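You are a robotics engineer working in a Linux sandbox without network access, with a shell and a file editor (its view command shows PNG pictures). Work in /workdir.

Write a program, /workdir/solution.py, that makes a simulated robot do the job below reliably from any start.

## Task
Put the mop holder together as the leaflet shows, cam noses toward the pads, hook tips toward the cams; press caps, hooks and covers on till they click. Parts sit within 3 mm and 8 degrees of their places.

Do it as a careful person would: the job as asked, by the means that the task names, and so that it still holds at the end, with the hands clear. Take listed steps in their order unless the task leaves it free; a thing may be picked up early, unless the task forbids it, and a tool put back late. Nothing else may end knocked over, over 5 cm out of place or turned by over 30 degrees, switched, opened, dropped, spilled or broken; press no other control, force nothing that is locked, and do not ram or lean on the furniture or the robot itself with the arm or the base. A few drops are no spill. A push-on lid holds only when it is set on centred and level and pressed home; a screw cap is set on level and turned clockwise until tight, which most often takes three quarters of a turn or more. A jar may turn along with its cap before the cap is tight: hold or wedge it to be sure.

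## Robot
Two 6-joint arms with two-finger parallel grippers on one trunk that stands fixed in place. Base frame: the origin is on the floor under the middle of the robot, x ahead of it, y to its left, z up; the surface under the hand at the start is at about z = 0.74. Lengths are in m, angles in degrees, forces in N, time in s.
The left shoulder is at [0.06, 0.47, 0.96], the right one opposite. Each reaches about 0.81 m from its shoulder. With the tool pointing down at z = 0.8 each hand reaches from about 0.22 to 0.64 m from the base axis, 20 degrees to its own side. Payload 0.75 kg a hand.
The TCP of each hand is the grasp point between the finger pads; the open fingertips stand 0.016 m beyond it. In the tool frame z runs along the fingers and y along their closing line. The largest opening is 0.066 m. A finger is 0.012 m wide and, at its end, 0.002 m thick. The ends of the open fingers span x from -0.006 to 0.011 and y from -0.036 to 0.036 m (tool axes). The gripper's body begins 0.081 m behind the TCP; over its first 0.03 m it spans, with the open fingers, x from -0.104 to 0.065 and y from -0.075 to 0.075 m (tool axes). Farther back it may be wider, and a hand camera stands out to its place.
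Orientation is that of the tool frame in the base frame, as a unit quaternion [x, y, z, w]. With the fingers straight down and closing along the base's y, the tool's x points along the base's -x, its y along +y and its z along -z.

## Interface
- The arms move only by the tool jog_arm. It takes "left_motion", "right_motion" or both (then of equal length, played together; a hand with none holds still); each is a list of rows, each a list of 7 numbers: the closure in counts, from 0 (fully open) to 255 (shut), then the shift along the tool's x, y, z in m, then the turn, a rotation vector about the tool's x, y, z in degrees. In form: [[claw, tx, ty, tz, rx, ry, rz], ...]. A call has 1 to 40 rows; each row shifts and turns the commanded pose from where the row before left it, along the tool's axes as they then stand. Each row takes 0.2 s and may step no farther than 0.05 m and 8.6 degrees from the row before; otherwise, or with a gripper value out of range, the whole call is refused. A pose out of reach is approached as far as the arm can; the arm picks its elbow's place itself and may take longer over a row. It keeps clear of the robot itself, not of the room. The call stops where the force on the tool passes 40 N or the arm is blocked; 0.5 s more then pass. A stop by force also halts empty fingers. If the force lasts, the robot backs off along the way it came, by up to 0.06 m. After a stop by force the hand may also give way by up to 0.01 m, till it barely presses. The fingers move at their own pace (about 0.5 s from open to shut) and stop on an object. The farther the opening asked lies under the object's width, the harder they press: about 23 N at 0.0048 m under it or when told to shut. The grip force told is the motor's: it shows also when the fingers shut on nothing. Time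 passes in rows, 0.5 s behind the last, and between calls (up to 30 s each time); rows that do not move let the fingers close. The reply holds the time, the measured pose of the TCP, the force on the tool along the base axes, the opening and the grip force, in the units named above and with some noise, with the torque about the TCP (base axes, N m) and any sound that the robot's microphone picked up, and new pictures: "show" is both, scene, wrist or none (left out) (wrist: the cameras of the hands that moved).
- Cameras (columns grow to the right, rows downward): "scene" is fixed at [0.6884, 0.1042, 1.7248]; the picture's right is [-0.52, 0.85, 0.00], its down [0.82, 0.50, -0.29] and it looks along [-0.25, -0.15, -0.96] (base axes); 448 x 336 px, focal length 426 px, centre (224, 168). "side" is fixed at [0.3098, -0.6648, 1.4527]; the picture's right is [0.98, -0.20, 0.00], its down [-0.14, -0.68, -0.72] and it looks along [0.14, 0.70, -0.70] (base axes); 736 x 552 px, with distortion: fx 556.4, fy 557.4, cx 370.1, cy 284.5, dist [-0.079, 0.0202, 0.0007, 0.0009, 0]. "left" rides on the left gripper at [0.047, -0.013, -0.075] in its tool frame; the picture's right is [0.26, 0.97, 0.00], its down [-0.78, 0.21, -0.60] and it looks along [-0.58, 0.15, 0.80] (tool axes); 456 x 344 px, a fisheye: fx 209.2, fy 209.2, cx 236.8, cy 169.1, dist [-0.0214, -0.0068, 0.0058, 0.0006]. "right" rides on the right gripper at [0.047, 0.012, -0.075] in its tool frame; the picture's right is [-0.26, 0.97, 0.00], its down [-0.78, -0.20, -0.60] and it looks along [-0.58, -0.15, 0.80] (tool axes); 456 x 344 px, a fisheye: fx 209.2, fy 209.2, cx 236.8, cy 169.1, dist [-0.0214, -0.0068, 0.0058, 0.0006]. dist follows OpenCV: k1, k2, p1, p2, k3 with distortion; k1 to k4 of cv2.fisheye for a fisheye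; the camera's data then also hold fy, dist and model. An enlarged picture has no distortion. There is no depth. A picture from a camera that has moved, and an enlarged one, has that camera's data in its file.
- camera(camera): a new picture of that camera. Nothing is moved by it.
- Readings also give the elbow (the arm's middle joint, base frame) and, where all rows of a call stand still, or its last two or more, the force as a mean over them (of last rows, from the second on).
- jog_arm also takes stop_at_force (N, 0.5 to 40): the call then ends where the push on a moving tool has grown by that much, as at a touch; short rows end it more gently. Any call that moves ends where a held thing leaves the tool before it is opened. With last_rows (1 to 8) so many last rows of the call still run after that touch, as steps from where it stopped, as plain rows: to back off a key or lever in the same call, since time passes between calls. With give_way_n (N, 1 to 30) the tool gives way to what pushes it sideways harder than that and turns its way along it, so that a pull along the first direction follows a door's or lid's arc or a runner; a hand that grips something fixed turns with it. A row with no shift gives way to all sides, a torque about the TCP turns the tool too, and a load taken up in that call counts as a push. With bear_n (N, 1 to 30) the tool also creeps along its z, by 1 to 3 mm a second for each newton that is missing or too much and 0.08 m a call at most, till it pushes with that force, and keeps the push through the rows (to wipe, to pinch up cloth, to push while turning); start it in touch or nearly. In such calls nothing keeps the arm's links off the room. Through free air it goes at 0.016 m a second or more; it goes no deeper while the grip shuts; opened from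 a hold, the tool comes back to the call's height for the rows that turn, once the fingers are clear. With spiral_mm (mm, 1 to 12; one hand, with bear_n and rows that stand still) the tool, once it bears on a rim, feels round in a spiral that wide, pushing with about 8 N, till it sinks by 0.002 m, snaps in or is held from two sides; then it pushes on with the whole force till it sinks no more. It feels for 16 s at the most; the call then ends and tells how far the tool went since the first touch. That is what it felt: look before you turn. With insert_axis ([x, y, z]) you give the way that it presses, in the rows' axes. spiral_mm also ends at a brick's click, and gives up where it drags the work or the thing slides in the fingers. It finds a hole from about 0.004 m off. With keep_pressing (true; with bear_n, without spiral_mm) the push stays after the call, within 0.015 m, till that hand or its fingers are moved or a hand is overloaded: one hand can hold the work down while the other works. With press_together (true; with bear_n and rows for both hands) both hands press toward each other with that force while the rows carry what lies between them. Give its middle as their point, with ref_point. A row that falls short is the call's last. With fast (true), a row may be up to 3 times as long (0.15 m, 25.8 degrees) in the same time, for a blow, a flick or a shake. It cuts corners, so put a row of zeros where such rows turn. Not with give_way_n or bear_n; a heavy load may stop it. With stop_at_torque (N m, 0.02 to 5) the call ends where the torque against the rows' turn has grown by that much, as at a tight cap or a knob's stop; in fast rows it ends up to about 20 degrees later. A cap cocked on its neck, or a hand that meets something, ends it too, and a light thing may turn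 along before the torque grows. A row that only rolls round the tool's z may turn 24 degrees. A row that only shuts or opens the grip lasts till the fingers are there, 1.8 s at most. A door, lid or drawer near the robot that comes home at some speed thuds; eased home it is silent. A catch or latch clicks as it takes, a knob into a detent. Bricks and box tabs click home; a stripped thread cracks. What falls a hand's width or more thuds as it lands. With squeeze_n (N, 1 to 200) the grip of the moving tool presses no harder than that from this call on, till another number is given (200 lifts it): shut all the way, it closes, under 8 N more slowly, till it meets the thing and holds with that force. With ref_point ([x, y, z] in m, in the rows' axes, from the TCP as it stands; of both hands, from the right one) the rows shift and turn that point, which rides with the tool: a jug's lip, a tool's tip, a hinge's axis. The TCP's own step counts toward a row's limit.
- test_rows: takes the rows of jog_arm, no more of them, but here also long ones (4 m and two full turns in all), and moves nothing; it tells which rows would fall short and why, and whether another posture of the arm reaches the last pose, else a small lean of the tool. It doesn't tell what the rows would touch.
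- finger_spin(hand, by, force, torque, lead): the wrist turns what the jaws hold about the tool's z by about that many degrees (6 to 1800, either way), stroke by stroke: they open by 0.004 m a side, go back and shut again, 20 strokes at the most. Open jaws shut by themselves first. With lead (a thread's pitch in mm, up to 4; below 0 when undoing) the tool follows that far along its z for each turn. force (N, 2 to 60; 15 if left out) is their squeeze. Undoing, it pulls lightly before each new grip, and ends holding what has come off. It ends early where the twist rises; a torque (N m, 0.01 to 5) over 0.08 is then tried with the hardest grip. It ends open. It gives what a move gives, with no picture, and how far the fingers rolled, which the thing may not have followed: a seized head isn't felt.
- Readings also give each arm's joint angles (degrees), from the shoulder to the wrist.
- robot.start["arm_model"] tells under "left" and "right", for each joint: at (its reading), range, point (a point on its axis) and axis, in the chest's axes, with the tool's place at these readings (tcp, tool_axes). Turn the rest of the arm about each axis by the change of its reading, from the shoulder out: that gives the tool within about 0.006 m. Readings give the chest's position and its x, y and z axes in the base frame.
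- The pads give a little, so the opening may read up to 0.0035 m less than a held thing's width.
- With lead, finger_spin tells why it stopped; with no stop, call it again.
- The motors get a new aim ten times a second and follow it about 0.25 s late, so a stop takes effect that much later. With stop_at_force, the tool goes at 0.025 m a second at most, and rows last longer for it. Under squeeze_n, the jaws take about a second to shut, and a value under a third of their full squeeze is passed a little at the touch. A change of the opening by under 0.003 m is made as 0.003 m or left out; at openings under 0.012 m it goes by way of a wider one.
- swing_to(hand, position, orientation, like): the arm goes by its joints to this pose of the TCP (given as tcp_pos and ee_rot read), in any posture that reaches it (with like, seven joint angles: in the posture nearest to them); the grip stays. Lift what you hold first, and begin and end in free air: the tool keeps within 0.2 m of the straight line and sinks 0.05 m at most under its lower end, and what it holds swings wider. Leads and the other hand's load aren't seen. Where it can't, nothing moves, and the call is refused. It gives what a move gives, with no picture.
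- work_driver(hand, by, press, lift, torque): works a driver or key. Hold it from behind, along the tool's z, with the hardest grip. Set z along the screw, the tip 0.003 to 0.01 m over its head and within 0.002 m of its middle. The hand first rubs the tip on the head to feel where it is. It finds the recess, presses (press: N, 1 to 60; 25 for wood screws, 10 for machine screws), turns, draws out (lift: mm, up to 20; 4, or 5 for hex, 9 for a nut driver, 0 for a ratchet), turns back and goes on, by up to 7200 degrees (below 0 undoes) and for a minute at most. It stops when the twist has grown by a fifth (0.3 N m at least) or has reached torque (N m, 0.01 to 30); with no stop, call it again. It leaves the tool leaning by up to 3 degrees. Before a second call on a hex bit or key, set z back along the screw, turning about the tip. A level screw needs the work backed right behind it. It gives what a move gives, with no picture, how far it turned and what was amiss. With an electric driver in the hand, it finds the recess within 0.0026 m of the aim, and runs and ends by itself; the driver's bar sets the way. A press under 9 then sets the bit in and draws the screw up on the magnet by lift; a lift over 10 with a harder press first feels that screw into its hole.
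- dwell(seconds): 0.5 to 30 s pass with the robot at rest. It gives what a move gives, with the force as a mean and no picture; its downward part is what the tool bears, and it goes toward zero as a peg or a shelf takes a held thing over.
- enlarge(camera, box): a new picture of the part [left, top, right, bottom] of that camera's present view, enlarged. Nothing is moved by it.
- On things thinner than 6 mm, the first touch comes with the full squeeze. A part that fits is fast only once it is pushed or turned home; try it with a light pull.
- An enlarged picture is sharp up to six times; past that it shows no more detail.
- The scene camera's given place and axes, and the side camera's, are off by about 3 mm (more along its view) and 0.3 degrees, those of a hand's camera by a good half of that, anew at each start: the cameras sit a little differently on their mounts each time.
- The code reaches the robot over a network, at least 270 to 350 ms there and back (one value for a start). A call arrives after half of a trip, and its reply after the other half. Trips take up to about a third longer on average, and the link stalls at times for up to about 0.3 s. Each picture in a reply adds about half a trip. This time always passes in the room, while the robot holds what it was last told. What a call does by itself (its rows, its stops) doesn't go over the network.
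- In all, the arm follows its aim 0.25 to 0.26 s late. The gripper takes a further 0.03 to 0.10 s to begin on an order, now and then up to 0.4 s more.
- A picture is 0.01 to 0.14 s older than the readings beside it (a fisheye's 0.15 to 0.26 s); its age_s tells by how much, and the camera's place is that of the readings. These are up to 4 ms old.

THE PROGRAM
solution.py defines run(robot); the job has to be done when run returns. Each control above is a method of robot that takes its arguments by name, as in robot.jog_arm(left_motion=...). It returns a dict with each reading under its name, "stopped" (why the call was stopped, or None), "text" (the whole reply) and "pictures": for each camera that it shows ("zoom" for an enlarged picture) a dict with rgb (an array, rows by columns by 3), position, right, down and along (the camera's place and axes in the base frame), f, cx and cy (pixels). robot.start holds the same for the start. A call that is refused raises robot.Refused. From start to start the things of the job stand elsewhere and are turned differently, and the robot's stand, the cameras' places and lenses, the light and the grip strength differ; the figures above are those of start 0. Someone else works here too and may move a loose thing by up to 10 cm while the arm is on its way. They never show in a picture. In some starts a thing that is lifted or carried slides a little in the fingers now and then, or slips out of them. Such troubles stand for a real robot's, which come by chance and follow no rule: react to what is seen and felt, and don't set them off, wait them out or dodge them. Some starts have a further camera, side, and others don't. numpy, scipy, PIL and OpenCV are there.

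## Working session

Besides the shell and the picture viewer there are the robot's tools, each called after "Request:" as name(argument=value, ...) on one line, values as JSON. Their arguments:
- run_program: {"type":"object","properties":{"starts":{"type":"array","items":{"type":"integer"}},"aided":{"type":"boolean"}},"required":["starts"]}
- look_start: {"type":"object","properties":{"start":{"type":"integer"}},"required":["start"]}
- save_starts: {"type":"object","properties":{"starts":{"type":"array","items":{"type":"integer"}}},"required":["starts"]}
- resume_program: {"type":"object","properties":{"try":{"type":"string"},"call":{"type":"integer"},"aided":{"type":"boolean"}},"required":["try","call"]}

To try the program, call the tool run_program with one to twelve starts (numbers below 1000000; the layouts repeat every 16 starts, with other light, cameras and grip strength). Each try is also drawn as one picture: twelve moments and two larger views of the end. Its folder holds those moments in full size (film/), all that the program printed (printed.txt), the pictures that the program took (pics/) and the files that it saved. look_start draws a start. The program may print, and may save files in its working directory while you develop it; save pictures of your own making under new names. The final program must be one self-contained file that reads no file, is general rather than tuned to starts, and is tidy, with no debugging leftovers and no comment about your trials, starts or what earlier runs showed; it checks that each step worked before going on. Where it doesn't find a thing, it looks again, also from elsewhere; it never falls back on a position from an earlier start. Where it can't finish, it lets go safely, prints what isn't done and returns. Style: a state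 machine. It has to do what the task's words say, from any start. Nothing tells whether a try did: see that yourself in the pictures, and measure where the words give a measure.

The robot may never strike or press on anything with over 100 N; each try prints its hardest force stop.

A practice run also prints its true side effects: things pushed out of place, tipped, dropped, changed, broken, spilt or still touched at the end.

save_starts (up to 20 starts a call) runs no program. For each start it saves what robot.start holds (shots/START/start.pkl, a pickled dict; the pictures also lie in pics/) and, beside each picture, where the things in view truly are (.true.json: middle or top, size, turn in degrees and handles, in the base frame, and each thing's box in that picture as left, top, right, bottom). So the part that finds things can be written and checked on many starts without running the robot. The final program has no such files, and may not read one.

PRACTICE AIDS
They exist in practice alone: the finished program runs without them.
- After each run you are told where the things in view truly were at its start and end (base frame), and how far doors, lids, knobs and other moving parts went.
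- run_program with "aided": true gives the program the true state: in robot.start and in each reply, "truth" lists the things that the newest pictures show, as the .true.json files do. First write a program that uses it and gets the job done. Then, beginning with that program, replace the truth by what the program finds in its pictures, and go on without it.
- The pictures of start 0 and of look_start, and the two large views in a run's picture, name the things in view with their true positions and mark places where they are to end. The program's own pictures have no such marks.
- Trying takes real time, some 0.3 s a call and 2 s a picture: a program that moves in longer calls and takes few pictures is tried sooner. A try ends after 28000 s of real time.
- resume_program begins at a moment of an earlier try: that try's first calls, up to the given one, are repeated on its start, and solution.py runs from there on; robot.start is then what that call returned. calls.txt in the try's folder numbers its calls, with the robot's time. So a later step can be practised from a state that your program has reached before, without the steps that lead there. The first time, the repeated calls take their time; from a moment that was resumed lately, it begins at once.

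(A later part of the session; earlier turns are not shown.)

```bash
cd /workdir/dev && cat s80_job.py
```

```text
# ---------------------------------------------------------------------------
# What is known of the work: the rail, its seats and the loose parts
# ---------------------------------------------------------------------------

@dataclass(eq=False)
class Seat:
    kind: Kind
    T: np.ndarray
    filled: bool = False    # a part has been seen to sit right on it
    fast: bool = False      # and has clicked home
    presses: int = 0
    setbacks: int = 0

    @property
    def done(self):
        return self.filled and (self.fast or not self.kind.clicks)

    @property
    def pending(self):
        """Whether there is more to try; a part that sits right but won't click doesn't hold up the rest."""
        return not self.done and not (self.filled and self.presses >= MOST_PRESSES)

    def hypotheses(self):
        """How a part may sit on it, as (pose, covariance) pairs: home first, then stuck on its way."""
        stuck = [(shifted(self.T, height * MM * UP), spread((1.5, 1.5, 2.5), (6, 6, 7)))
                 for height in np.arange(4, self.kind.guided + 7, 6)]
        return [(self.T, spread((0.5, 0.5, 1), (1, 1, 6 if self.kind is CAM else 1.5))), *stuck]

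    def misfit(self, T):
        """How far a part is from sitting right: sideways and upward in mm, its tilt and turn in degrees."""
        local = inv(self.T) @ T
        period = 360 / len(self.kind.turns)
        turn = (np.arctan2(local[1, 0], local[0, 0]) / DEG + period / 2) % period - period / 2
        return np.abs([np.linalg.norm(local[:2, 3]) / MM, local[2, 3] / MM, angle_between(local[:3, 2], UP), turn])

    def holds(self, T):
        return np.all(self.misfit(T) < self.kind.slack)

    def carries(self, T):
        """Whether a part is on this seat at all, however badly."""
        return np.all(self.misfit(T)[:3] < (11, self.kind.entry, 25))


class Work:
    def __init__(self, rail):
        self.bench = self.rail = rail   # the bench's frame is that of the rail within its brackets
        self.seats = [Seat(kind, self.at(*place, kind.level)) for kind in KINDS for place in kind.places]
        self.cam_under = dict(zip(self.seats_of(CAP), self.seats_of(CAM)))
        self.loose = []

    def at(self, x, y, z):
        """The bench's frame, moved to a point of it that is given in mm."""
        return self.bench @ pose(p=np.array([x, y, z]) * MM)

    def move_rail(self, T):
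        for seat in self.seats:
            seat.T = T @ inv(self.rail) @ seat.T
        self.rail = T

    def seated(self, but=None):
        return [(seat.kind.shape, seat.T) for seat in self.seats if seat.filled and seat is not but]

    def bodies(self, *but):
        return self.seated() + [(part.kind.shape, part.T) for part in self.loose if part not in but]

    def terrain(self, *but):
        return Terrain(self.bench, [(RAIL, self.rail), *self.bodies(*but)])

    def terrain_at_turn_of(self, part):
        """The terrain when the part is the last of its kind to be fitted."""
        earlier = KINDS[:KINDS.index(part.kind) + 1]
        fitted = [(seat.kind.shape, seat.T) for seat in self.seats if seat.kind in earlier]
        waiting = [(other.kind.shape, other.T) for other in self.loose if other.kind not in earlier]
        return Terrain(self.bench, [(RAIL, self.rail), *fitted, *waiting])

    def seats_of(self, kind):
        return [seat for seat in self.seats if seat.kind is kind]

    def is_capped(self, seat):
        return any(cap.filled and cam is seat for cap, cam in self.cam_under.items())

    def free_seats(self, kind):
        return [seat for seat in self.seats_of(kind) if not seat.filled]

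    def missing(self, kinds=KINDS):
        return any(sum(part.kind is kind for part in self.loose) < len(self.free_seats(kind)) for kind in kinds)

    def parts_for(self, seat):
        """The loose parts that may go to a seat; one that is on a seat already stays with that."""
        parts = [part for part in self.loose if part.kind is seat.kind]
        own = [part for part in parts if seat.carries(part.T)]
        if own or self.is_capped(seat):
            return own
        return [part for part in parts if not any(other.carries(part.T) for other in self.free_seats(seat.kind))]

    def observe(self, scene):
        """Brings the loose parts and the free seats up to date with a picture; returns the fresh sightings."""
        fresh = []
        for kind in filter(self.free_seats, KINDS):
            expected = [guess for seat in self.free_seats(kind) for guess in seat.hypotheses()]
            if kind is HOOK:
                expected += [(self.at(*hole, level), spread(2.5, lean))
                             for hole in STAND_HOLES for level, lean in ((3, 1.5), (6, 10))]
            fresh += scene.find(kind, [guess for guess in expected if scene.faces(guess[0])], self.seated())
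        self.loose = [part for part in self.loose if not scene.lacks(part.kind, part.T)]
        fresh = [part for part in fresh if not any(part.is_shade_of(other) for other in fresh + self.loose)]
        for part in fresh:
            twins = [old for old in self.loose if old not in fresh and old.is_near(part)]
            if all(part.merit > old.merit - 0.05 for old in twins):
                self.loose = [old for old in self.loose if old not in twins]
                holding = [seat for seat in self.free_seats(part.kind) if seat.holds(part.T)]
                if holding:
                    holding[0].filled = True
                else:
                    self.loose.append(part)
        trace('saw', parts=[(p.kind.name, *(apply(inv(self.rail), p.centre) / MM).round().astype(int).tolist()) for p in fresh])
        return fresh

    def review(self, seat, scene):
        """Checks a filled seat in a picture. A part that doesn't sit right counts as loose again."""
        if seat.fast and not scene.lacks(seat.kind, seat.T):
            return
        home, *stuck = (scene.examine(seat.kind, *guess, self.seated(but=seat)) for guess in seat.hypotheses())
        seen = max(home, *stuck, key=lambda sighting: sighting.merit + 0.05 * (sighting is home))
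        trace('review', kind=seat.kind.name, seen=seen, scene=scene, misfit=seat.misfit(seen.T), rival=max(s.merit for s in stuck) - home.merit)
        if not (seen.sound and seat.holds(seen.T)):
            seat.filled = seat.fast = False
            seat.setbacks += 1
            self.loose.append(seen)
            trace('BAD SEAT')


# ---------------------------------------------------------------------------
# The job, as a state machine: each state is a method that returns the next one
# ---------------------------------------------------------------------------

PARKED = np.array([-15.0, -12, 95, 0, 95, -15])
SURVEYING = np.array([59.0, 15, 67, 0, 98, 47])
HOVER = 50 * MM
# Places for a hand's camera over its own half of the board, in the bench's frame.
RAIL_LOOKOUTS = [(130, -140, 300), (100, -160, 220), (160, -190, 260)]
LOOKOUTS = [(130, -135, 300), (310, -135, 300)]
FURTHER_LOOKOUTS = [(20, -40, 200), (200, -40, 200), (370, -40, 200), (340, -250, 220), (120, -250, 220)]
# With the fingers pointing at the rail, the camera sees it past a held part.
POINTING_LOOKOUTS = [(80, 0, 0, 260), (110, 0, 0, 150), (60, 50, 0, 300), (60, -50, 0, 300)]
MOST_SETBACKS, MOST_MISSES, MOST_PRESSES, MOST_STATES = 10, 6, 5, 1000
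HARDEST_PRESS = 34


class Assembly:
    def __init__(self, robot):
        self.robot = robot
        self.arms = [Arm(robot, "left"), Arm(robot, "right")]
        self.arm = None         # the one at work; the other is parked
        self.work = None
        self.steps_done = 0     # of the leaflet
        self.inspected = self.rail_checked = False   # since the rail was last touched
        self.seat = self.part = self.plan = None
        self.held = None        # the part's pose in the hand, as last seen
        self.misses = 0         # of the seat, with the present grasp

    def run(self):
        state = self.find_rail
        for _ in range(MOST_STATES):
            state = self.step(state)
            if state is None:
                break
        self.finish()

    def step(self, state):
        try:
            return state()
        except (Interrupted, self.robot.Refused) as stop:
            trace('STOPPED', why=str(stop))
            return self.recover

    # --- helpers ---

    def use(self, arm):
        if self.arm not in (None, arm):
            self.travel(self.arm.calibration.hand(PARKED))
        self.arm = arm
        return arm

    def arms_in_turn(self):
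        """Both arms, the one at work first, each with the sign of its half of the rail."""
        arms = sorted(self.arms, key=lambda arm: arm is not self.arm)
        return [(arm, np.sign(apply(inv(self.work.bench), arm.chain.shoulder)[0])) for arm in arms]

    def look_at(self, point, half=100):
        """A scene from the hand's camera. Where it shows the rail, the hand is located by that."""
        view, work = self.arm.look(point, half), self.work
        located = fix_hand(self.arm, view, work.rail, [(BENCH, work.bench), *work.bodies()], self.load())
        return Scene(view, work.rail, work.bench, self.arm.bodies(), located)

    def travel(self, target):
        """Takes the hand to a pose, with its part or else with open fingers."""
        if self.held is None:
            self.arm.claw = 0
        load = [] if self.held is None else apply(self.held, surface_points(self.part.kind.shape, 6 * MM))
        self.arm.travel(target, self.work.terrain(), load)

    def go_to_lookout(self, arm, x, y, height, short=0):
        """Takes a hand to a point of the bench's frame, or so far short of it, leaning as its reach needs."""
        self.use(arm)
        point = self.work.at(x, y, height)[:3, 3]
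        leans = Rotation.from_rotvec(np.arange(0, 50, 5)[:, None] * DEG * arm.chain.lean_axis(point))
        R = leans.as_matrix() @ rot("z", 12 * arm.chain.signs[0]) @ rot("y", 180)
        hands = pose(R, point - short * MM * R[..., 2])
        self.travel(hands[posture_cost(arm.calibration, hands).argmin()])

    def look_from(self, arm, x, y, height):
        self.go_to_lookout(arm, x, y, height)
        return self.look_at(self.work.at(x - 10 * np.sign(x), y + 90, 0)[:3, 3], 103)

    def doubts_rail(self, scene):
        return not (scene.located or self.rail_checked)

    def follow_rail(self):
        """Measures the rail anew in the hand camera's whole view; tells whether it was found, lying flat."""
        work, view = self.work, self.arm.look()
        rough, fitted = spot_rail(view), [(shape, inv(work.rail) @ T) for shape, T in work.seated()]
        if rough is None:
            return False
        rail = measure_rail(view, rough, spread(6, (4, 1, 2)), self.arm.bodies() + self.load(), fitted)
        if rail is None or angle_between(rail[:3, 2], UP) > 7:
            return False
        trace('rail', change=to_twist(inv(work.rail) @ rail))
        work.move_rail(rail)
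        for arm in self.arms:
            arm.calibration.loosen(base=spread(2, 0.2))
        return True

    def load(self):
        return [] if self.held is None else [(self.part.kind.shape, self.arm.hand @ self.held)]

    def has_part(self):
        return self.held is not None and self.arm.gap > 3 * MM

    def look_at_held(self):
        return self.look_at(apply(self.arm.hand @ self.held, self.part.kind.shape.centre / 2))

    def measure_held(self, scene):
        """Measures how the part sits in the fingers; tells whether it could be made out."""
        arm, kind = self.arm, self.part.kind
        expected, A = arm.hand @ inv(self.plan.grasp), adjoint(self.plan.grasp @ pose(p=PINCH))
        steady, slid = (A @ doubt @ A.T for doubt in (spread((1.5, 0.35, 1.5), 1.5), spread((5, 0.6, 5), (4, 18, 4))))

        def rating(sighting):
            way = apply(sighting.T, kind.shape.points) - apply(expected, kind.shape.points)
            return sighting.merit - 0.009 * np.linalg.norm(way, axis=1).max() / MM

        seen = max((scene.examine(kind, expected, doubt, self.work.seated(), trials=trials)
                    for doubt, trials in ((steady, 900), (slid / 5, 2000), (slid, 4000))), key=rating)
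        if seen.sound:
            T, surprise = seen.weighed_against(expected, steady)
            if surprise > 14:
                T = seen.weighed_against(expected, slid)[0]
                self.plan.grasp = inv(T) @ arm.hand
            self.held = inv(arm.hand) @ T
        trace('held', seen=seen, scene=scene, change=to_twist(inv(expected) @ arm.hand @ self.held), fixed=scene.located, chi=seen.weighed_against(expected, steady)[1])
        return seen.sound

    def let_go(self):
        arm = self.arm
        arm.set_gap(self.work.terrain().widest_gap(arm.side, shifted(arm.hand, 2 * MM * UP), self.plan.span))
        self.held = None
        self.inspected = self.rail_checked = False
        arm.rise(HOVER)

    def planner(self, seat, *lifted):
        return Planner(self.arms, self.work.terrain(*lifted), seat.kind, seat.T)

    def replan(self, to_seat):
        """Finds the held part another goal; at worst it goes back to where it lay."""
        self.plan.grasp = inv(self.held)
        plan = self.planner(self.seat).from_hand(self.plan, to_seat)
        self.plan = plan or replace(self.plan, goal=self.part.T, final=False)
        self.seat.setbacks += 1
        return self.carry

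    def plan_aside(self, part):
        """Plans to set a part down on a bare patch of the board; tells whether that can be done."""
        for seat in self.work.free_seats(part.kind):
            plan = self.planner(seat, part).from_table(part.T, fewest_moves=2)
            if plan:
                self.plan, self.part, self.seat = plan, part, seat
                return True
        return False

    def gets_cut_off(self, part):
        """Whether a part lies behind the rail so that those fitted before it would be in the hand's way."""
        seats = self.work.free_seats(part.kind)
        if not seats or seats[0].setbacks > 2 or apply(inv(self.work.rail), part.centre)[1] < RAIL.points[:, 1].max():
            return False
        return Planner(self.arms, self.work.terrain_at_turn_of(part), part.kind, seats[0].T).pickup_cost(part.T) > 8

    # --- states ---

    def find_rail(self):
        """Finds the rail with a fixed camera, else with a hand's camera, which tells its place only roughly."""
        for arm in self.arms:
            arm.line_to(arm.chain.tool(PARKED), ROW_SHIFT)
        fixed_cameras = [name for name in ("scene", "side") if name in self.robot.start["pictures"]]
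        for camera in fixed_cameras * 2:
            rail = locate_rail(self.robot, camera, spread(6, (0.3, 0.3, 1.5)))
            if rail is not None:
                self.work = Work(rail)
                return self.calibrate
        for arm in self.arms:
            arm.calibration.loosen(base=spread((20, 20, 8), (0.5, 0.5, 2.5)))
        for arm in self.arms:
            arm.follow(SURVEYING[None])
            rail = locate_rail(self.robot, arm.side, spread((6, 6, 12), (4, 4, 2)))
            arm.follow(PARKED[None])
            if rail is not None:
                self.work = Work(shifted(rail, (BOARD_LEVEL - rail[2, 3]) * UP))
                return self.calibrate
        return None

    def calibrate(self):
        """Locates each hand and its camera by the rail, and takes stock of the parts."""
        for arm, way in reversed(self.arms_in_turn()):
            middle = self.work.at(way * 120, 0, 0)[:3, 3]
            self.go_to_lookout(arm, way * 130, -140, 300)
            arm.set_gap(25 * MM)
            fix_mount(arm, arm.look(apply(arm.hand, PINCH), 80))
            for x, y, height in RAIL_LOOKOUTS:
                self.go_to_lookout(arm, way * x, y, height)
                scene = self.look_at(middle)
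                if scene.located:
                    break
            else:
                return None
            balance_white(arm, scene.view, self.work.rail)
            self.go_to_lookout(arm, way * 130, -30, 110)
            self.look_at(middle)
            for x, y, height in LOOKOUTS:
                self.work.observe(self.look_from(arm, way * x, y, height))
        return self.choose

    def refind_rail(self):
        """The rail wasn't seen in its place: looks from elsewhere, and follows it if it has been moved."""
        self.seat.setbacks += 1
        arms = self.arms_in_turn()[:1 if self.has_part() else 2]
        for (arm, way), (x, *rest) in itertools.product(arms, POINTING_LOOKOUTS):
            self.go_to_lookout(arm, way * x, *rest)
            if self.look_at(self.work.at(way * x, 0, 0)[:3, 3]).located or self.follow_rail():
                self.rail_checked = True
                return self.replan(to_seat=True) if self.has_part() else self.inspect
        return None

    def search(self):
        """Looks for lost parts from ever more places."""
        self.seat.setbacks += 1
        for lookouts in (LOOKOUTS, FURTHER_LOOKOUTS):
            for (arm, way), (x, y, height) in itertools.product(self.arms_in_turn(), lookouts):
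                if self.work.missing(KINDS if lookouts is LOOKOUTS else [self.seat.kind]):
                    self.work.observe(self.look_from(arm, way * x, y, height))
        if self.work.missing([self.seat.kind]):
            self.seat.setbacks += 3
        return self.choose

    def choose(self):
        """Takes up the first step of the leaflet that isn't done, with the seat that is hardest to reach."""
        kinds = itertools.chain(*LEAFLET_STEPS[:self.steps_done + 1])
        seats = next(filter(None, ([seat for seat in self.work.seats_of(kind) if seat.pending] for kind in kinds)), [])
        if not seats:
            return self.next_step if self.inspected else self.inspect
        if any(seat.setbacks > MOST_SETBACKS for seat in seats):
            return None
        for self.seat in (seat for seat in seats if seat.filled):
            return self.press
        if any(self.gets_cut_off(part) and self.plan_aside(part) for part in self.work.loose):
            return self.approach
        terrains, options = functools.lru_cache(None)(self.work.terrain), []
        for seat in seats:
            plans = [(Planner(self.arms, terrains(part), seat.kind, seat.T).from_table(part.T), part, seat)
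                     for part in self.work.parts_for(seat)]
            options += sorted((option for option in plans if option[0]), key=lambda option: option[0].cost)[:1]
        if not options:
            self.seat = seats[0]
            return self.make_room
        self.plan, self.part, self.seat = max(options, key=lambda option: (option[2] is self.seat, option[0].cost))
        return self.approach

    def next_step(self):
        self.steps_done += 1
        return self.choose if self.steps_done < len(LEAFLET_STEPS) else None

    def make_room(self):
        """No part can be taken for the seat: sets one aside, or another that crowds it, or else looks anew."""
        work, seat = self.work, self.seat
        wanted = work.parts_for(seat)
        seat.setbacks += 1
        for self.part in [] if work.is_capped(seat) else wanted:
            self.plan = self.planner(seat, self.part).makeshift(self.part.T)
            if self.plan:
                return self.approach
        for part, other in itertools.product(wanted, work.loose):
            if other not in wanted and np.linalg.norm(part.centre - other.centre) < 70 * MM:
                if np.isfinite(self.planner(seat, part, other).pickup_cost(part.T)) and self.plan_aside(other):
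                    return self.approach
        work.loose = [part for part in work.loose if part not in wanted]
        return self.search

    def approach(self):
        """Hovers over the part and looks whether it lies as it was thought to."""
        arm, before = self.use(self.plan.arm), self.part
        self.travel(shifted(before.T @ self.plan.grasp, HOVER * UP))
        scene = self.look_at(before.centre, 80)
        self.work.loose.remove(before)
        near = [part for part in self.work.observe(scene) if part.is_near(before) and part in self.work.loose]
        if not near:
            return self.search if self.work.missing([before.kind]) else self.choose
        self.part = near[0]
        alike = self.part.T @ pose(rot("z", before.kind.turns))
        changes = np.linalg.norm(to_twist(inv(before.T) @ alike).reshape(-1, 2, 3), axis=2) / (MM, DEG)
        self.part.T = alike[changes[:, 1].argmin()]
        trace('hover', seen=self.part, scene=scene, change=to_twist(inv(before.T) @ self.part.T), fixed=scene.located)
        has_room = self.work.terrain(self.part).openings(arm.side, self.part.T @ self.plan.grasp, self.plan.span)
        if has_room and np.all(changes[changes[:, 1].argmin()] < (10, 12)):
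            return self.grasp
        self.seat.setbacks += 1
        return self.choose

    def grasp(self):
        arm, part, plan = self.arm, self.part, self.plan
        target = part.T @ plan.grasp
        arm.set_gap(self.work.terrain(part).widest_gap(arm.side, target, plan.span))
        stages = descent(apply(part.T, part.kind.shape.points)[:, 2].max() - apply(target, PINCH)[2] + 10 * MM, 4)
        arm.poise(target, PINCH, stages)
        arm.ease(target, PINCH, stages)
        trace('at', error=to_twist(inv(target) @ arm.hand))
        if np.linalg.norm(apply(arm.hand, PINCH) - apply(target, PINCH)) < 4 * MM:
            arm.set_gap(0)
            trace('grip', gap=arm.gap, width=plan.width)
            if -5.5 * MM < arm.gap - plan.width < 3.5 * MM:
                self.work.loose.remove(part)
                self.held, self.misses = inv(plan.grasp), 0
                is_down = self.seat.carries(part.T) and self.seat.misfit(part.T)[1] < 2
                return self.turn if is_down or self.work.is_capped(self.seat) else self.lift
        arm.failures.append(target)
        return self.recover

    def turn(self):
        """Sets a part straight that is down on its seat already."""
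        alike = self.seat.T @ pose(rot("z", self.part.kind.turns))
        goal = alike[(alike[:, :3, 0] @ self.part.T[:3, 0]).argmax()]
        self.arm.line_to(goal @ inv(self.part.T) @ self.arm.hand)
        return self.release

    def lift(self):
        self.arm.line_to(shifted(self.arm.hand, 22 * MM * UP), 8 * MM)
        if not self.has_part():
            return self.recover
        self.measure_held(self.look_at_held())
        return self.carry

    def carry(self):
        above = (self.part.kind.entry * self.plan.final + 20) * MM
        self.travel(shifted(self.plan.goal, above * UP) @ inv(self.held))
        return self.check_hold

    def check_hold(self):
        """Over the goal: is the part still in the fingers, and so that it can go there?"""
        arm, plan = self.arm, self.plan
        if not self.has_part():
            return self.recover
        scene, cam = self.look_at_held(), self.work.cam_under.get(self.seat)
        seen = self.measure_held(scene)
        if not plan.final:
            return self.set_down
        if self.doubts_rail(scene):
            return self.refind_rail
        if cam and scene.lacks(CAM, cam.T):
            cam.filled = False
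            return self.replan(to_seat=False)
        if not seen or self.misses >= MOST_MISSES or self.seat.setbacks > MOST_SETBACKS:
            arm.failures.append(plan.goal @ plan.grasp)
            return self.replan(to_seat=False)
        hand = shifted(plan.goal, 1.5 * MM * UP) @ inv(self.held)
        if self.work.terrain().openings(arm.side, hand, plan.span) and within_limits(arm.calibration.joints(hand), -2):
            return self.insert
        return self.replan(to_seat=True)

    def set_down(self):
        arm, kind, goal = self.arm, self.part.kind, self.plan.goal
        target, centre = shifted(goal, -MM * UP) @ inv(self.held), apply(self.held, kind.shape.centre)
        arm.poise(target, centre, descent(10 * MM, 3))
        arm.ease(target, centre, descent(10 * MM, 3))
        trace('down', error=to_twist(inv(goal) @ arm.hand @ self.held))
        self.let_go()
        self.part.T = goal
        self.work.loose.append(self.part)
        return self.choose

    def insert(self):
        """Eases the part onto its seat and pushes it down. Where it catches, it is lifted for another go."""
        arm, kind, goal = self.arm, self.part.kind, self.plan.goal
        aside = rot("z", 120 * self.misses)[:, 0] * 0.6 * MM * (self.misses > 1)
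        guided = goal @ pose(p=kind.guided * MM * UP + aside)
        stages, clicks = descent(max(kind.entry - kind.guided + 7, 16) * MM, 7), arm.clicks
        arm.poise(guided @ inv(self.held), self.held[:3, 3], stages)
        self.measure_held(self.look_at_held())
        arm.ease(guided @ inv(self.held), self.held[:3, 3], stages)
        trace('in', error=to_twist(inv(guided) @ arm.hand @ self.held))
        height = (arm.hand @ self.held)[2, 3] - goal[2, 3]
        if height < (kind.guided + 3.5) * MM:
            height = arm.push_down(self.held[:3, 3], height, kind.push)
        self.seat.fast = kind.clicks and arm.clicks > clicks
        if height < 4 * MM or self.seat.fast:
            return self.release
        self.misses += 1
        trace('MISS')
        arm.rise((kind.entry + 18) * MM - height)
        return self.check_hold

    def release(self):
        self.let_go()
        self.seat.filled = True
        return self.verify

    def verify(self):
        seat = self.seat
        self.arm.set_gap(MAX_GAP)
        scene = self.look_at(apply(seat.T, seat.kind.shape.centre))
        if self.doubts_rail(scene):
            return self.refind_rail
        self.work.review(seat, scene)
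        return self.choose

    def press(self):
        """Presses a part that is on its seat with the shut fingers till it clicks."""
        seat = self.seat
        top = apply(seat.T, seat.kind.shape.points[:, 2].max() * UP)
        planned = plan_press(self.arms, self.work.terrain(), top)
        if not planned:
            return None
        arm, target = self.use(planned[0]), shifted(planned[1], 2 * MM * UP)
        self.travel(shifted(target, 25 * MM * UP))
        if self.doubts_rail(self.look_at(top)):
            return self.refind_rail
        arm.set_gap(0)
        clicks = arm.clicks
        seat.presses += 1
        arm.poise(target, TIPS, descent(10 * MM, 4))
        arm.ease(target, TIPS, descent(10 * MM, 4))
        arm.push_down(TIPS, apply(arm.hand, TIPS)[2] - top[2], HARDEST_PRESS)
        arm.rise(35 * MM)
        seat.fast = arm.clicks > clicks
        self.inspected = self.rail_checked = False
        return self.verify

    def inspect(self):
        """Looks over all that is on the rail before the leaflet's next step, and at the end."""
        for arm, way in self.arms_in_turn():
            self.go_to_lookout(arm, way * 85, -135, 170)
            scene = self.look_at(apply(self.work.rail, np.array([way * 85, 0, 20]) * MM))
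            if self.doubts_rail(scene):
                return self.refind_rail
            for seat in self.work.seats:
                if seat.filled and way * apply(inv(self.work.rail), seat.T[:3, 3])[0] > 0:
                    self.work.review(seat, scene)
        self.inspected = True
        return self.choose

    def recover(self):
        """After a stop, a missed grasp or a lost part: gets clear and looks how things stand."""
        arm = self.arm
        if self.seat is None:
            return None
        if self.has_part():
            self.misses += 2
            return self.lift
        self.held = None
        arm.set_gap(arm.gap + 10 * MM)
        arm.line_to(shifted(arm.hand, HOVER * UP))
        arm.set_gap(MAX_GAP)
        self.work.observe(self.look_at(np.r_[arm.hand[:2, 3], self.work.bench[2, 3]], 103))
        return self.search

    def finish(self):
        """Puts down what is still held, takes the hands clear and tells what isn't done."""
        with contextlib.suppress(Interrupted, self.robot.Refused):
            if self.has_part():
                self.replan(to_seat=False)
                self.carry()
                self.set_down()
        with contextlib.suppress(Interrupted, self.robot.Refused):
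            self.use(None)
        if self.work is None:
            print("Not done: the rail wasn't found.")
            return
        for seat in self.work.seats:
            if not seat.done:
                fault = "hasn't clicked home" if seat.filled else "isn't in place"
                print(f"Not done: the {seat.kind.name} at {seat.T[:2, 3].round(3).tolist()} {fault}.")


def run(robot):
    Assembly(robot).run()
```

```bash
cd /workdir/dev && cat ed.py build.sh && cat m9.py | head -60 && cat m2.py | head -60 && cat b7.py | head -70; ls /workdir; ls /workdir/runs 2>/dev/null | tail -30
```

```text
def sub(f,a,b,n=1):
    s=open(f).read();assert s.count(a)>=1,(f,a);
    if n==1: assert s.count(a)==1,(f,a,s.count(a))
    open(f,'w').write(s.replace(a,b))
def between(f,a,b,new):
    s=open(f).read();i=s.index(a);j=s.index(b,i+1);open(f,'w').write(s[:i]+new+s[j:])
cd /workdir/dev; cat s[0-9]*_*.py $1 rec.py > ../solution.py; python3 -m py_compile ../solution.py; python3 -m pyflakes ../solution.py 2>/dev/null
from show import *
from multiprocessing import Pool
D=pickle.load(open('/tmp/mounts.pkl','rb'))
def one(a):
    d,lo,sd,tr,seed=a;cv2.setNumThreads(1);B=Shape(block(GREY, 4000, 4000, 300, 310));m0=shifted(d['m0'],np.random.default_rng(seed).normal(size=3)*1.2*MM*(seed>0))
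    v=View(pic(d['pic']));g=v.smooth.mean(-1);v.smooth=np.dstack([np.maximum(g,lo*np.percentile(g,75))]*3).astype(np.float32)
    v.T=m0;f=fit_shape(v,finger_shape(d['gap']),np.eye(4),spread(sd,.1),[(B,np.eye(4))],trials=tr);m=inv(f.T)@m0
    dd=(to_twist(m@inv(d['m']))*U)[:3];return [*dd,f.support,d['y']+dd[1]]
for col,sd,tr in((0,2.5,6000),(0.3,2.5,6000)):
  for seed in(0,1):
    R=np.array(Pool(2).map(one,[(d,col,sd,tr,seed*(i+1)) for i,d in enumerate(D)]));print(col,sd,tr,seed,np.nanpercentile(R[:,3],(0,5,50)),np.nanpercentile(R[:,4],(0,5,95,100)),np.nanpercentile(R[:,2],(0,3,50,97,100)),[(d['run'][-3:],d['side'],r.round(1)) for d,r in zip(D,R) if abs(r[4])>.5 or abs(r[2])>1.5])
from show import *
from snap import *
S=scenes('023_start124');j=snaps('023_start124','inspect')[-1][1];w=j.work
for c in(227,335,341,457,463,686,692,698,682):
    e=S[c];sc=Scene(e['view'],e['rail'],e['rail'],e['hb'],True)
    for seat in w.seats_of(CAM):
        if not sc.faces(seat.T): continue
        s=sc.examine(CAM,*seat.hypotheses()[0],[b for b in e['sb'] if np.abs(b[1]-seat.T).max()>1e-6])
        if not s.sound: continue
        C=np.linalg.inv(s.information+np.linalg.inv(spread(1,(1,1,30))));C2=np.linalg.inv(s.information+np.linalg.inv(spread(5,30)))
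        print(c,seat.misfit(s.T),'sd %.2f %.2f'%(np.sqrt(C[5,5])/DEG,np.sqrt(C2[5,5])/DEG),'%.2f %.2f %.2f'%(s.overlap,s.support,s.shown))
from lib import *
from multiprocessing import Pool
K={k.name:k for k in KINDS};D=pickle.load(open('/tmp/seatlooks.pkl','rb'));D=[d for i,d in enumerate(D) if d['what']!='inspect' or i%4==0]
base=PAD.shape.solids[0]
if len(sys.argv)>1: PAD.shape=Shape(base,*eval(sys.argv[1]))
def one(d):
    cv2.setNumThreads(1);v=mkview(d['rgb'],d['T'],d['focal'],d['middle']);sc=Scene(v,d['rail'],d['rail'],[(finger_shape(d['gap']),d['hand']),(palm_shape(d['gap']),d['hand'])],True)
    seat=Seat(PAD,d['S']);home,*stuck=(sc.examine(PAD,*g,[(K[n].shape,T) for n,T in d['seated']]) for g in seat.hypotheses());b=max(stuck,key=lambda s:s.merit)
    return [*seat.misfit(home.T),home.overlap,home.support,b.merit-home.merit,*seat.misfit(b.T)]
R=np.array(Pool(2).map(one,D));bad=np.array([d['up']>1.5 or d['tilt']>3 for d in D])
for w in('verify','approach','inspect'):
    m=np.array([d['what']==w for d in D])&~bad;print(w,m.sum(),'alarms',np.sum(np.any(R[m,:4]>PAD.slack,1)|(R[m,6]>.05)));print(np.percentile(R[m,:7],(0,50,95,100),axis=0))
for d,r in zip(D,R):
    if d['up']>1.5 or d['tilt']>3: print(d['run'][-2:],d['call'],round(d['up']),d['tilt'],r)
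__pycache__
dev
pics
runs
shots
solution.py
start0
020_start42
020_start51
020_start53
020_start54
020_start55
020_start57
020_start58
020_start59
020_start61
020_start62
020_start63
021_start64
021_start66
021_start67
021_start70
021_start73
021_start76
022_start66
023_start104
023_start107
023_start120
023_start124
023_start80
023_start81
023_start82
023_start84
023_start87
023_start88
023_start91
023_start92
```

```bash
cd /workdir/dev && cat rec.py lib.py snap.py snaps.py ev.sh drops.py; df -h /workdir | tail -1
```

```text
# ---- development recorder ----
import pickle as _pickle, time as _time, traceback as _tb
_LOG = []
_STATE = dict(call=0, pic=0, clock=0.0, truth=None)
def note(tag, **kw):
    import copy
    _LOG.append(dict(tag=tag, call=_STATE['call'], **copy.deepcopy(kw)))
class _Recorder:
    def __init__(s, robot):
        s._r = robot; s.start = robot.start; s.Refused = robot.Refused
        _LOG.append(dict(tag='start', call=0, r=s._strip(robot.start)))
    def _strip(s, r):
        o = {k: v for k, v in r.items() if k != 'pictures'}
        o['pictures'] = {c: {a: (b if a != 'rgb' else cv2.imencode('.webp', np.ascontiguousarray(b), [cv2.IMWRITE_WEBP_QUALITY, 101])[1] if False else cv2.imencode('.png', np.ascontiguousarray(b))[1]) for a, b in p.items()} for c, p in (r.get('pictures') or {}).items()}
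        return o
    def __getattr__(s, name):
        f = getattr(s._r, name)
        def g(**kw):
            r = f(**kw); _STATE['call'] += 1; _STATE['clock'] = r.get('clock', _STATE['clock'])
            if r.get('stopped') or r.get('heard'): say('    HEARD %s STOP %s' % (r.get('heard'), r.get('stopped')))
            if r.get('truth'): _STATE['truth'] = r['truth']
            _LOG.append(dict(tag='call', call=_STATE['call'], name=name, kw=kw, r=s._strip(r)))
            return r
        return g
_run = run
def run(robot):
    try: _run(_Recorder(robot))
    except Exception: _tb.print_exc(); print(_tb.format_exc())
    finally: _pickle.dump(_LOG, open('log.pkl', 'wb'))
_OUT = []
def _fmt(k, v):
    if k in ('change', 'error'): return '%s=[%s]' % (k[:3], ' '.join('%.1f' % x for x in v * np.repeat([1000, 1 / DEG], 3)))
    if k in ('gap', 'width', 'depth', 'height'): return '%s=%.1f' % (k, v * 1000)
    if k == 'seen': return 'o%.2f s%.2f v%.2f' % (v.overlap, v.support, v.shown)
    if isinstance(v, np.ndarray): return '%s=[%s]' % (k, ' '.join('%.1f' % x for x in v.ravel()))
    if isinstance(v, float): return '%s=%.2f' % (k, v)
    return '%s=%s' % (k, v)
def say(text):
    with open('trace.txt', 'a') as f: f.write('%4d %4.0fs %s\n' % (_STATE['call'], _STATE['clock'], text))
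def trace(tag, scene=None, **kw):
    say('    ' + tag + ' ' + ' '.join(_fmt(k, v) for k, v in kw.items()))
    if scene is not None and kw.get('seen') is not None:
        note('seen', what=tag, kind=kw['seen'].kind.name, T=kw['seen'].T)
if 'Assembly' in globals():
    _step = Assembly.step
    def _step2(s, state):
        extra = ''
        if state.__name__ == 'approach':
            p = s.plan; H0 = s.part.T @ p.grasp; H = p.goal @ p.grasp
            tl = lambda H: np.degrees(np.arctan2(-H[2, 0], -H[2, 2]))
            extra = '%s at %s -> %s %s c%.1f w%.0f tilt %.0f>%.0f q%s' % (s.part.kind.name, (apply(inv(s.work.rail), s.part.centre) * 1000).round(), '%.0f' % (apply(inv(s.work.rail), s.seat.T[:3, 3])[0] * 1000) + ('' if p.final else ' STOPOVER'), p.arm.side, p.cost, p.width * 1000, tl(H0), tl(H), p.arm.calibration.joints(H).round())
        say(state.__name__.upper() + ' ' + extra)
        return _step(s, state)
    Assembly.step = _step2
    _look_at = Assembly.look_at
    def _look2(s, *a, **k):
        h0 = s.arm.hand; d = s.arm.calibration.doubt(s.arm.joints)
        sc = _look_at(s, *a, **k)
        note('look', side=s.arm.side, joints=s.arm.joints, hand0=h0, doubt=d, hand=s.arm.hand, mount=s.arm.mount, white=s.arm.white, gap=s.arm.gap, rail=s.work.rail, held=s.held, kind=s.part and s.part.kind.name,
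             loose=[(p.kind.name, p.T) for p in s.work.loose], seated=[(p.kind.name, p.T) for p in s.work.seats if p.filled])
        say('      fix ' + _fmt('change', to_twist(inv(h0) @ s.arm.hand))) if np.abs(h0 - s.arm.hand).max() > 0 else None
        return sc
    Assembly.look_at = _look2
import io as _io, base64 as _b64, zlib as _zlib
def _snapshot(job, state):
    class P(_pickle.Pickler):
        def persistent_id(s, o):
            if isinstance(o, Kind): return ('global', o.name.upper())
            if isinstance(o, type) and globals().get(o.__name__) is o and o.__name__ != 'Rotation': return ('global', o.__name__)
            if o is job.robot: return ('robot', None)
            if isinstance(o, np.ndarray) and o.size > 20000: return ('none', None)
    f = _io.BytesIO(); P(f).dump((job, state)); return _b64.b64encode(_zlib.compress(f.getvalue())).decode()
def _restore(text, robot):
    class Un(_pickle.Unpickler):
        def persistent_load(s, p): return globals()[p[1]] if p[0] == 'global' else robot if p[0] == 'robot' else None
    return Un(_io.BytesIO(_zlib.decompress(_b64.b64decode(text)))).load()
if 'Assembly' in globals():
    def _step3(s, state):
        _LOG.append(dict(tag='snap', call=_STATE['call'], state=state.__name__, text=_snapshot(s, state.__name__)))
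        return _step2(s, state)
    Assembly.step = _step3
import glob,json,pickle,time,os,sys
trace=lambda *a,**k:None
for f in sorted(glob.glob('/workdir/dev/s[0-9]*_*.py')): exec(compile(open(f).read(),f,'exec'))
from util import load,save,montage
np.set_printoptions(precision=2,suppress=True,linewidth=200)
U=np.array([1000]*3+[1/DEG]*3)
NAMES={'grip cam':CAM,'grip pad':PAD,'cam cap':CAP,'tool hook':HOOK,'screw cover':COVER}
def truth(s):
    T={}
    for c in ['scene','side','left','right']:
        for x in json.load(open(f'/workdir/shots/{s}/pics/000_{c}.true.json'))['things']:
            if x['name'] in NAMES: T[(x['name'],tuple(x['centre']))]=x
    h=max([k[1] for k in T if k[0]=='tool hook'],key=lambda c:c[1])
    rail=pose(rot('z',-90),(h[0]+0.095,h[1]+0.18,0.749));out=[]
    for x in T.values():
        k=NAMES[x['name']];R=rot('z',x['yaw'])
        if x['tilt']>60: R=R@rot('y',90)
        out.append((k,pose(R,x['centre']-R@k.shape.centre),x))
    return rail,out
def overlay(view,bodies,others=(),k=2):
    im=cv2.resize(np.clip(view.rgb,0,255).astype(np.uint8),None,fx=k,fy=k,interpolation=cv2.INTER_CUBIC)
    for i,(s,T) in enumerate(bodies):
        e=visible_edges(view,s,T,list(others)+[b for j,b in enumerate(bodies) if j!=i],5)
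        for p in e.pixels: cv2.circle(im,tuple(((p*k+(k-1)/2)*16).round().astype(int)),10,(255,0,255) if s is RAIL else (0,255,255),-1,cv2.LINE_AA,4)
    return im
def readlog(run):
    d=glob.glob(f'/workdir/runs/{run}*')[0]
    L=pickle.load(open(d+'/log.pkl','rb'))
    return L
def pic(p):
    p=dict(p);p['rgb']=cv2.imdecode(p['rgb'],1);return p
def pics(L): return [(e['call'],c,pic(p)) for e in L if 'r' in e for c,p in e['r']['pictures'].items()]
def mkview(rgb,T,focal,middle):
    v=View(dict(rgb=rgb,right=T[:3,0],down=T[:3,1],along=T[:3,2],position=T[:3,3],f=focal[0],cx=middle[0]+.5,cy=middle[1]+.5));return v
def crop(view,bodies,point,half=45,size=270,others=()):
    k=max(1,int(round(size/2/half)));im=overlay(view,bodies,others,k);u=view.project(np.asarray(point))*k
    return cv2.resize(cv2.getRectSubPix(im,(2*half*k,2*half*k),(float(u[0]),float(u[1]))),(size,size),interpolation=cv2.INTER_AREA)
from lib import *
import io,base64,zlib
def restore(text):
    class Un(pickle.Unpickler):
        def persistent_load(s,p): return globals()[p[1]] if p[0]=='global' else None
    return Un(io.BytesIO(zlib.decompress(base64.b64decode(text)))).load()
def snaps(run,state=None): return [(e['call'],restore(e['text'])[0]) for e in readlog(run) if e['tag']=='snap' and state in(None,e['state'])]
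import sys,glob,re
for d in sorted(glob.glob(f'/workdir/runs/{sys.argv[1]}*')):
    o=[];k=None;st=None;pend=False
    for l in open(d+'/trace.txt'):
        w=l.split()
        if w[2]=='APPROACH': k=w[3]
        if w[2] in('INSERT','PRESS'): st=w[2][0]
        if w[2]=='PRESS': o.append('P')
        if w[2]=='MISS': o.append('miss-'+k)
        if w[2]=='BAD': o.append('BAD-'+k)
        if w[2] in('RECOVER','SEARCH','TURN','MAKE_ROOM'): o.append(w[2]+'@'+w[0])
        if 'HEARD' in l and 'STOP None' not in l: o.append('STOP')
        if 'HEARD' in l and 'HEARD None' not in l: pend=w[3]
        if pend and w[2] in('push','ease','in'):
            m=re.search(r'newtons=(\d+) height=(\S+) force=\[(.*)\]',l);o.append('%s:%s%s'%(k,'' if pend=='snap' else pend,(m.group(1)+'/'+m.group(3).split()[-1]) if m else w[2]));pend=False
    print(d.split('/')[-1],' '.join(o))
# ev.sh RUN a b : events only
awk -v a=${2:-0} -v b=${3:-9999} '$1>=a && $1<=b' /workdir/runs/$1*/trace.txt | grep -E "APPROACH|DROP|MAKE_ROOM|REFIND|BAD|TURN|MISS|STOPPED|rail |PRESS${4:+|$4}" | grep -v "induced" | cut -c1-4,11-150 | sed 's/  */ /g; s/\. / /g; s/\.\]/]/g; s/ q\[.*//; s/APPROACH/A/; s/STOPOVER/S/; s/kind=//; s/ at / /' | awk '{k=$0; sub(/^ *[0-9]+ /,"",k); if(k==p){n++} else {if(n)printf "(x%d)",n+1; n=0; printf "|%s", $0}; p=k} END{if(n)printf "(x%d)",n+1; print ""}'

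# ---- development only: opens the fingers in mid-air now and then ----
_rng = np.random.default_rng()
_DROP = dict(p=0.22, n=0)
def _carry_with_drop(self, _carry=Assembly.carry):
    if _rng.random() > _DROP['p'] or _DROP['n'] >= 5: return _carry(self)
    arm = self.arm; real = arm.robot; share = _rng.uniform(0.1, 1.0); kind = self.part.kind.name
    class Dropper:
        def jog_arm(s, **kw):
            (key, rows), = kw.items()
            if len(rows) < 6: return real.jog_arm(**kw)
            n = max(1, int(share * min(len(rows), 34))); wide = max(0, int(255 * (1 - (arm.gap + 0.010) / 0.066)))
            _DROP['n'] += 1; trace('DROP', kind=kind)
            r = real.jog_arm(**{key: rows[:n] + [[wide] + [0] * 6] * 3 + [[255] + [0] * 6] * 2})
            return dict(r, stopped='induced drop')
    arm.robot = Dropper()
    try: return _carry(self)
    finally: arm.robot = real
_carry_with_drop.__name__ = 'carry'
Assembly.carry = _carry_with_drop
/dev/vda        252G  5.0G   77G   7% /
```

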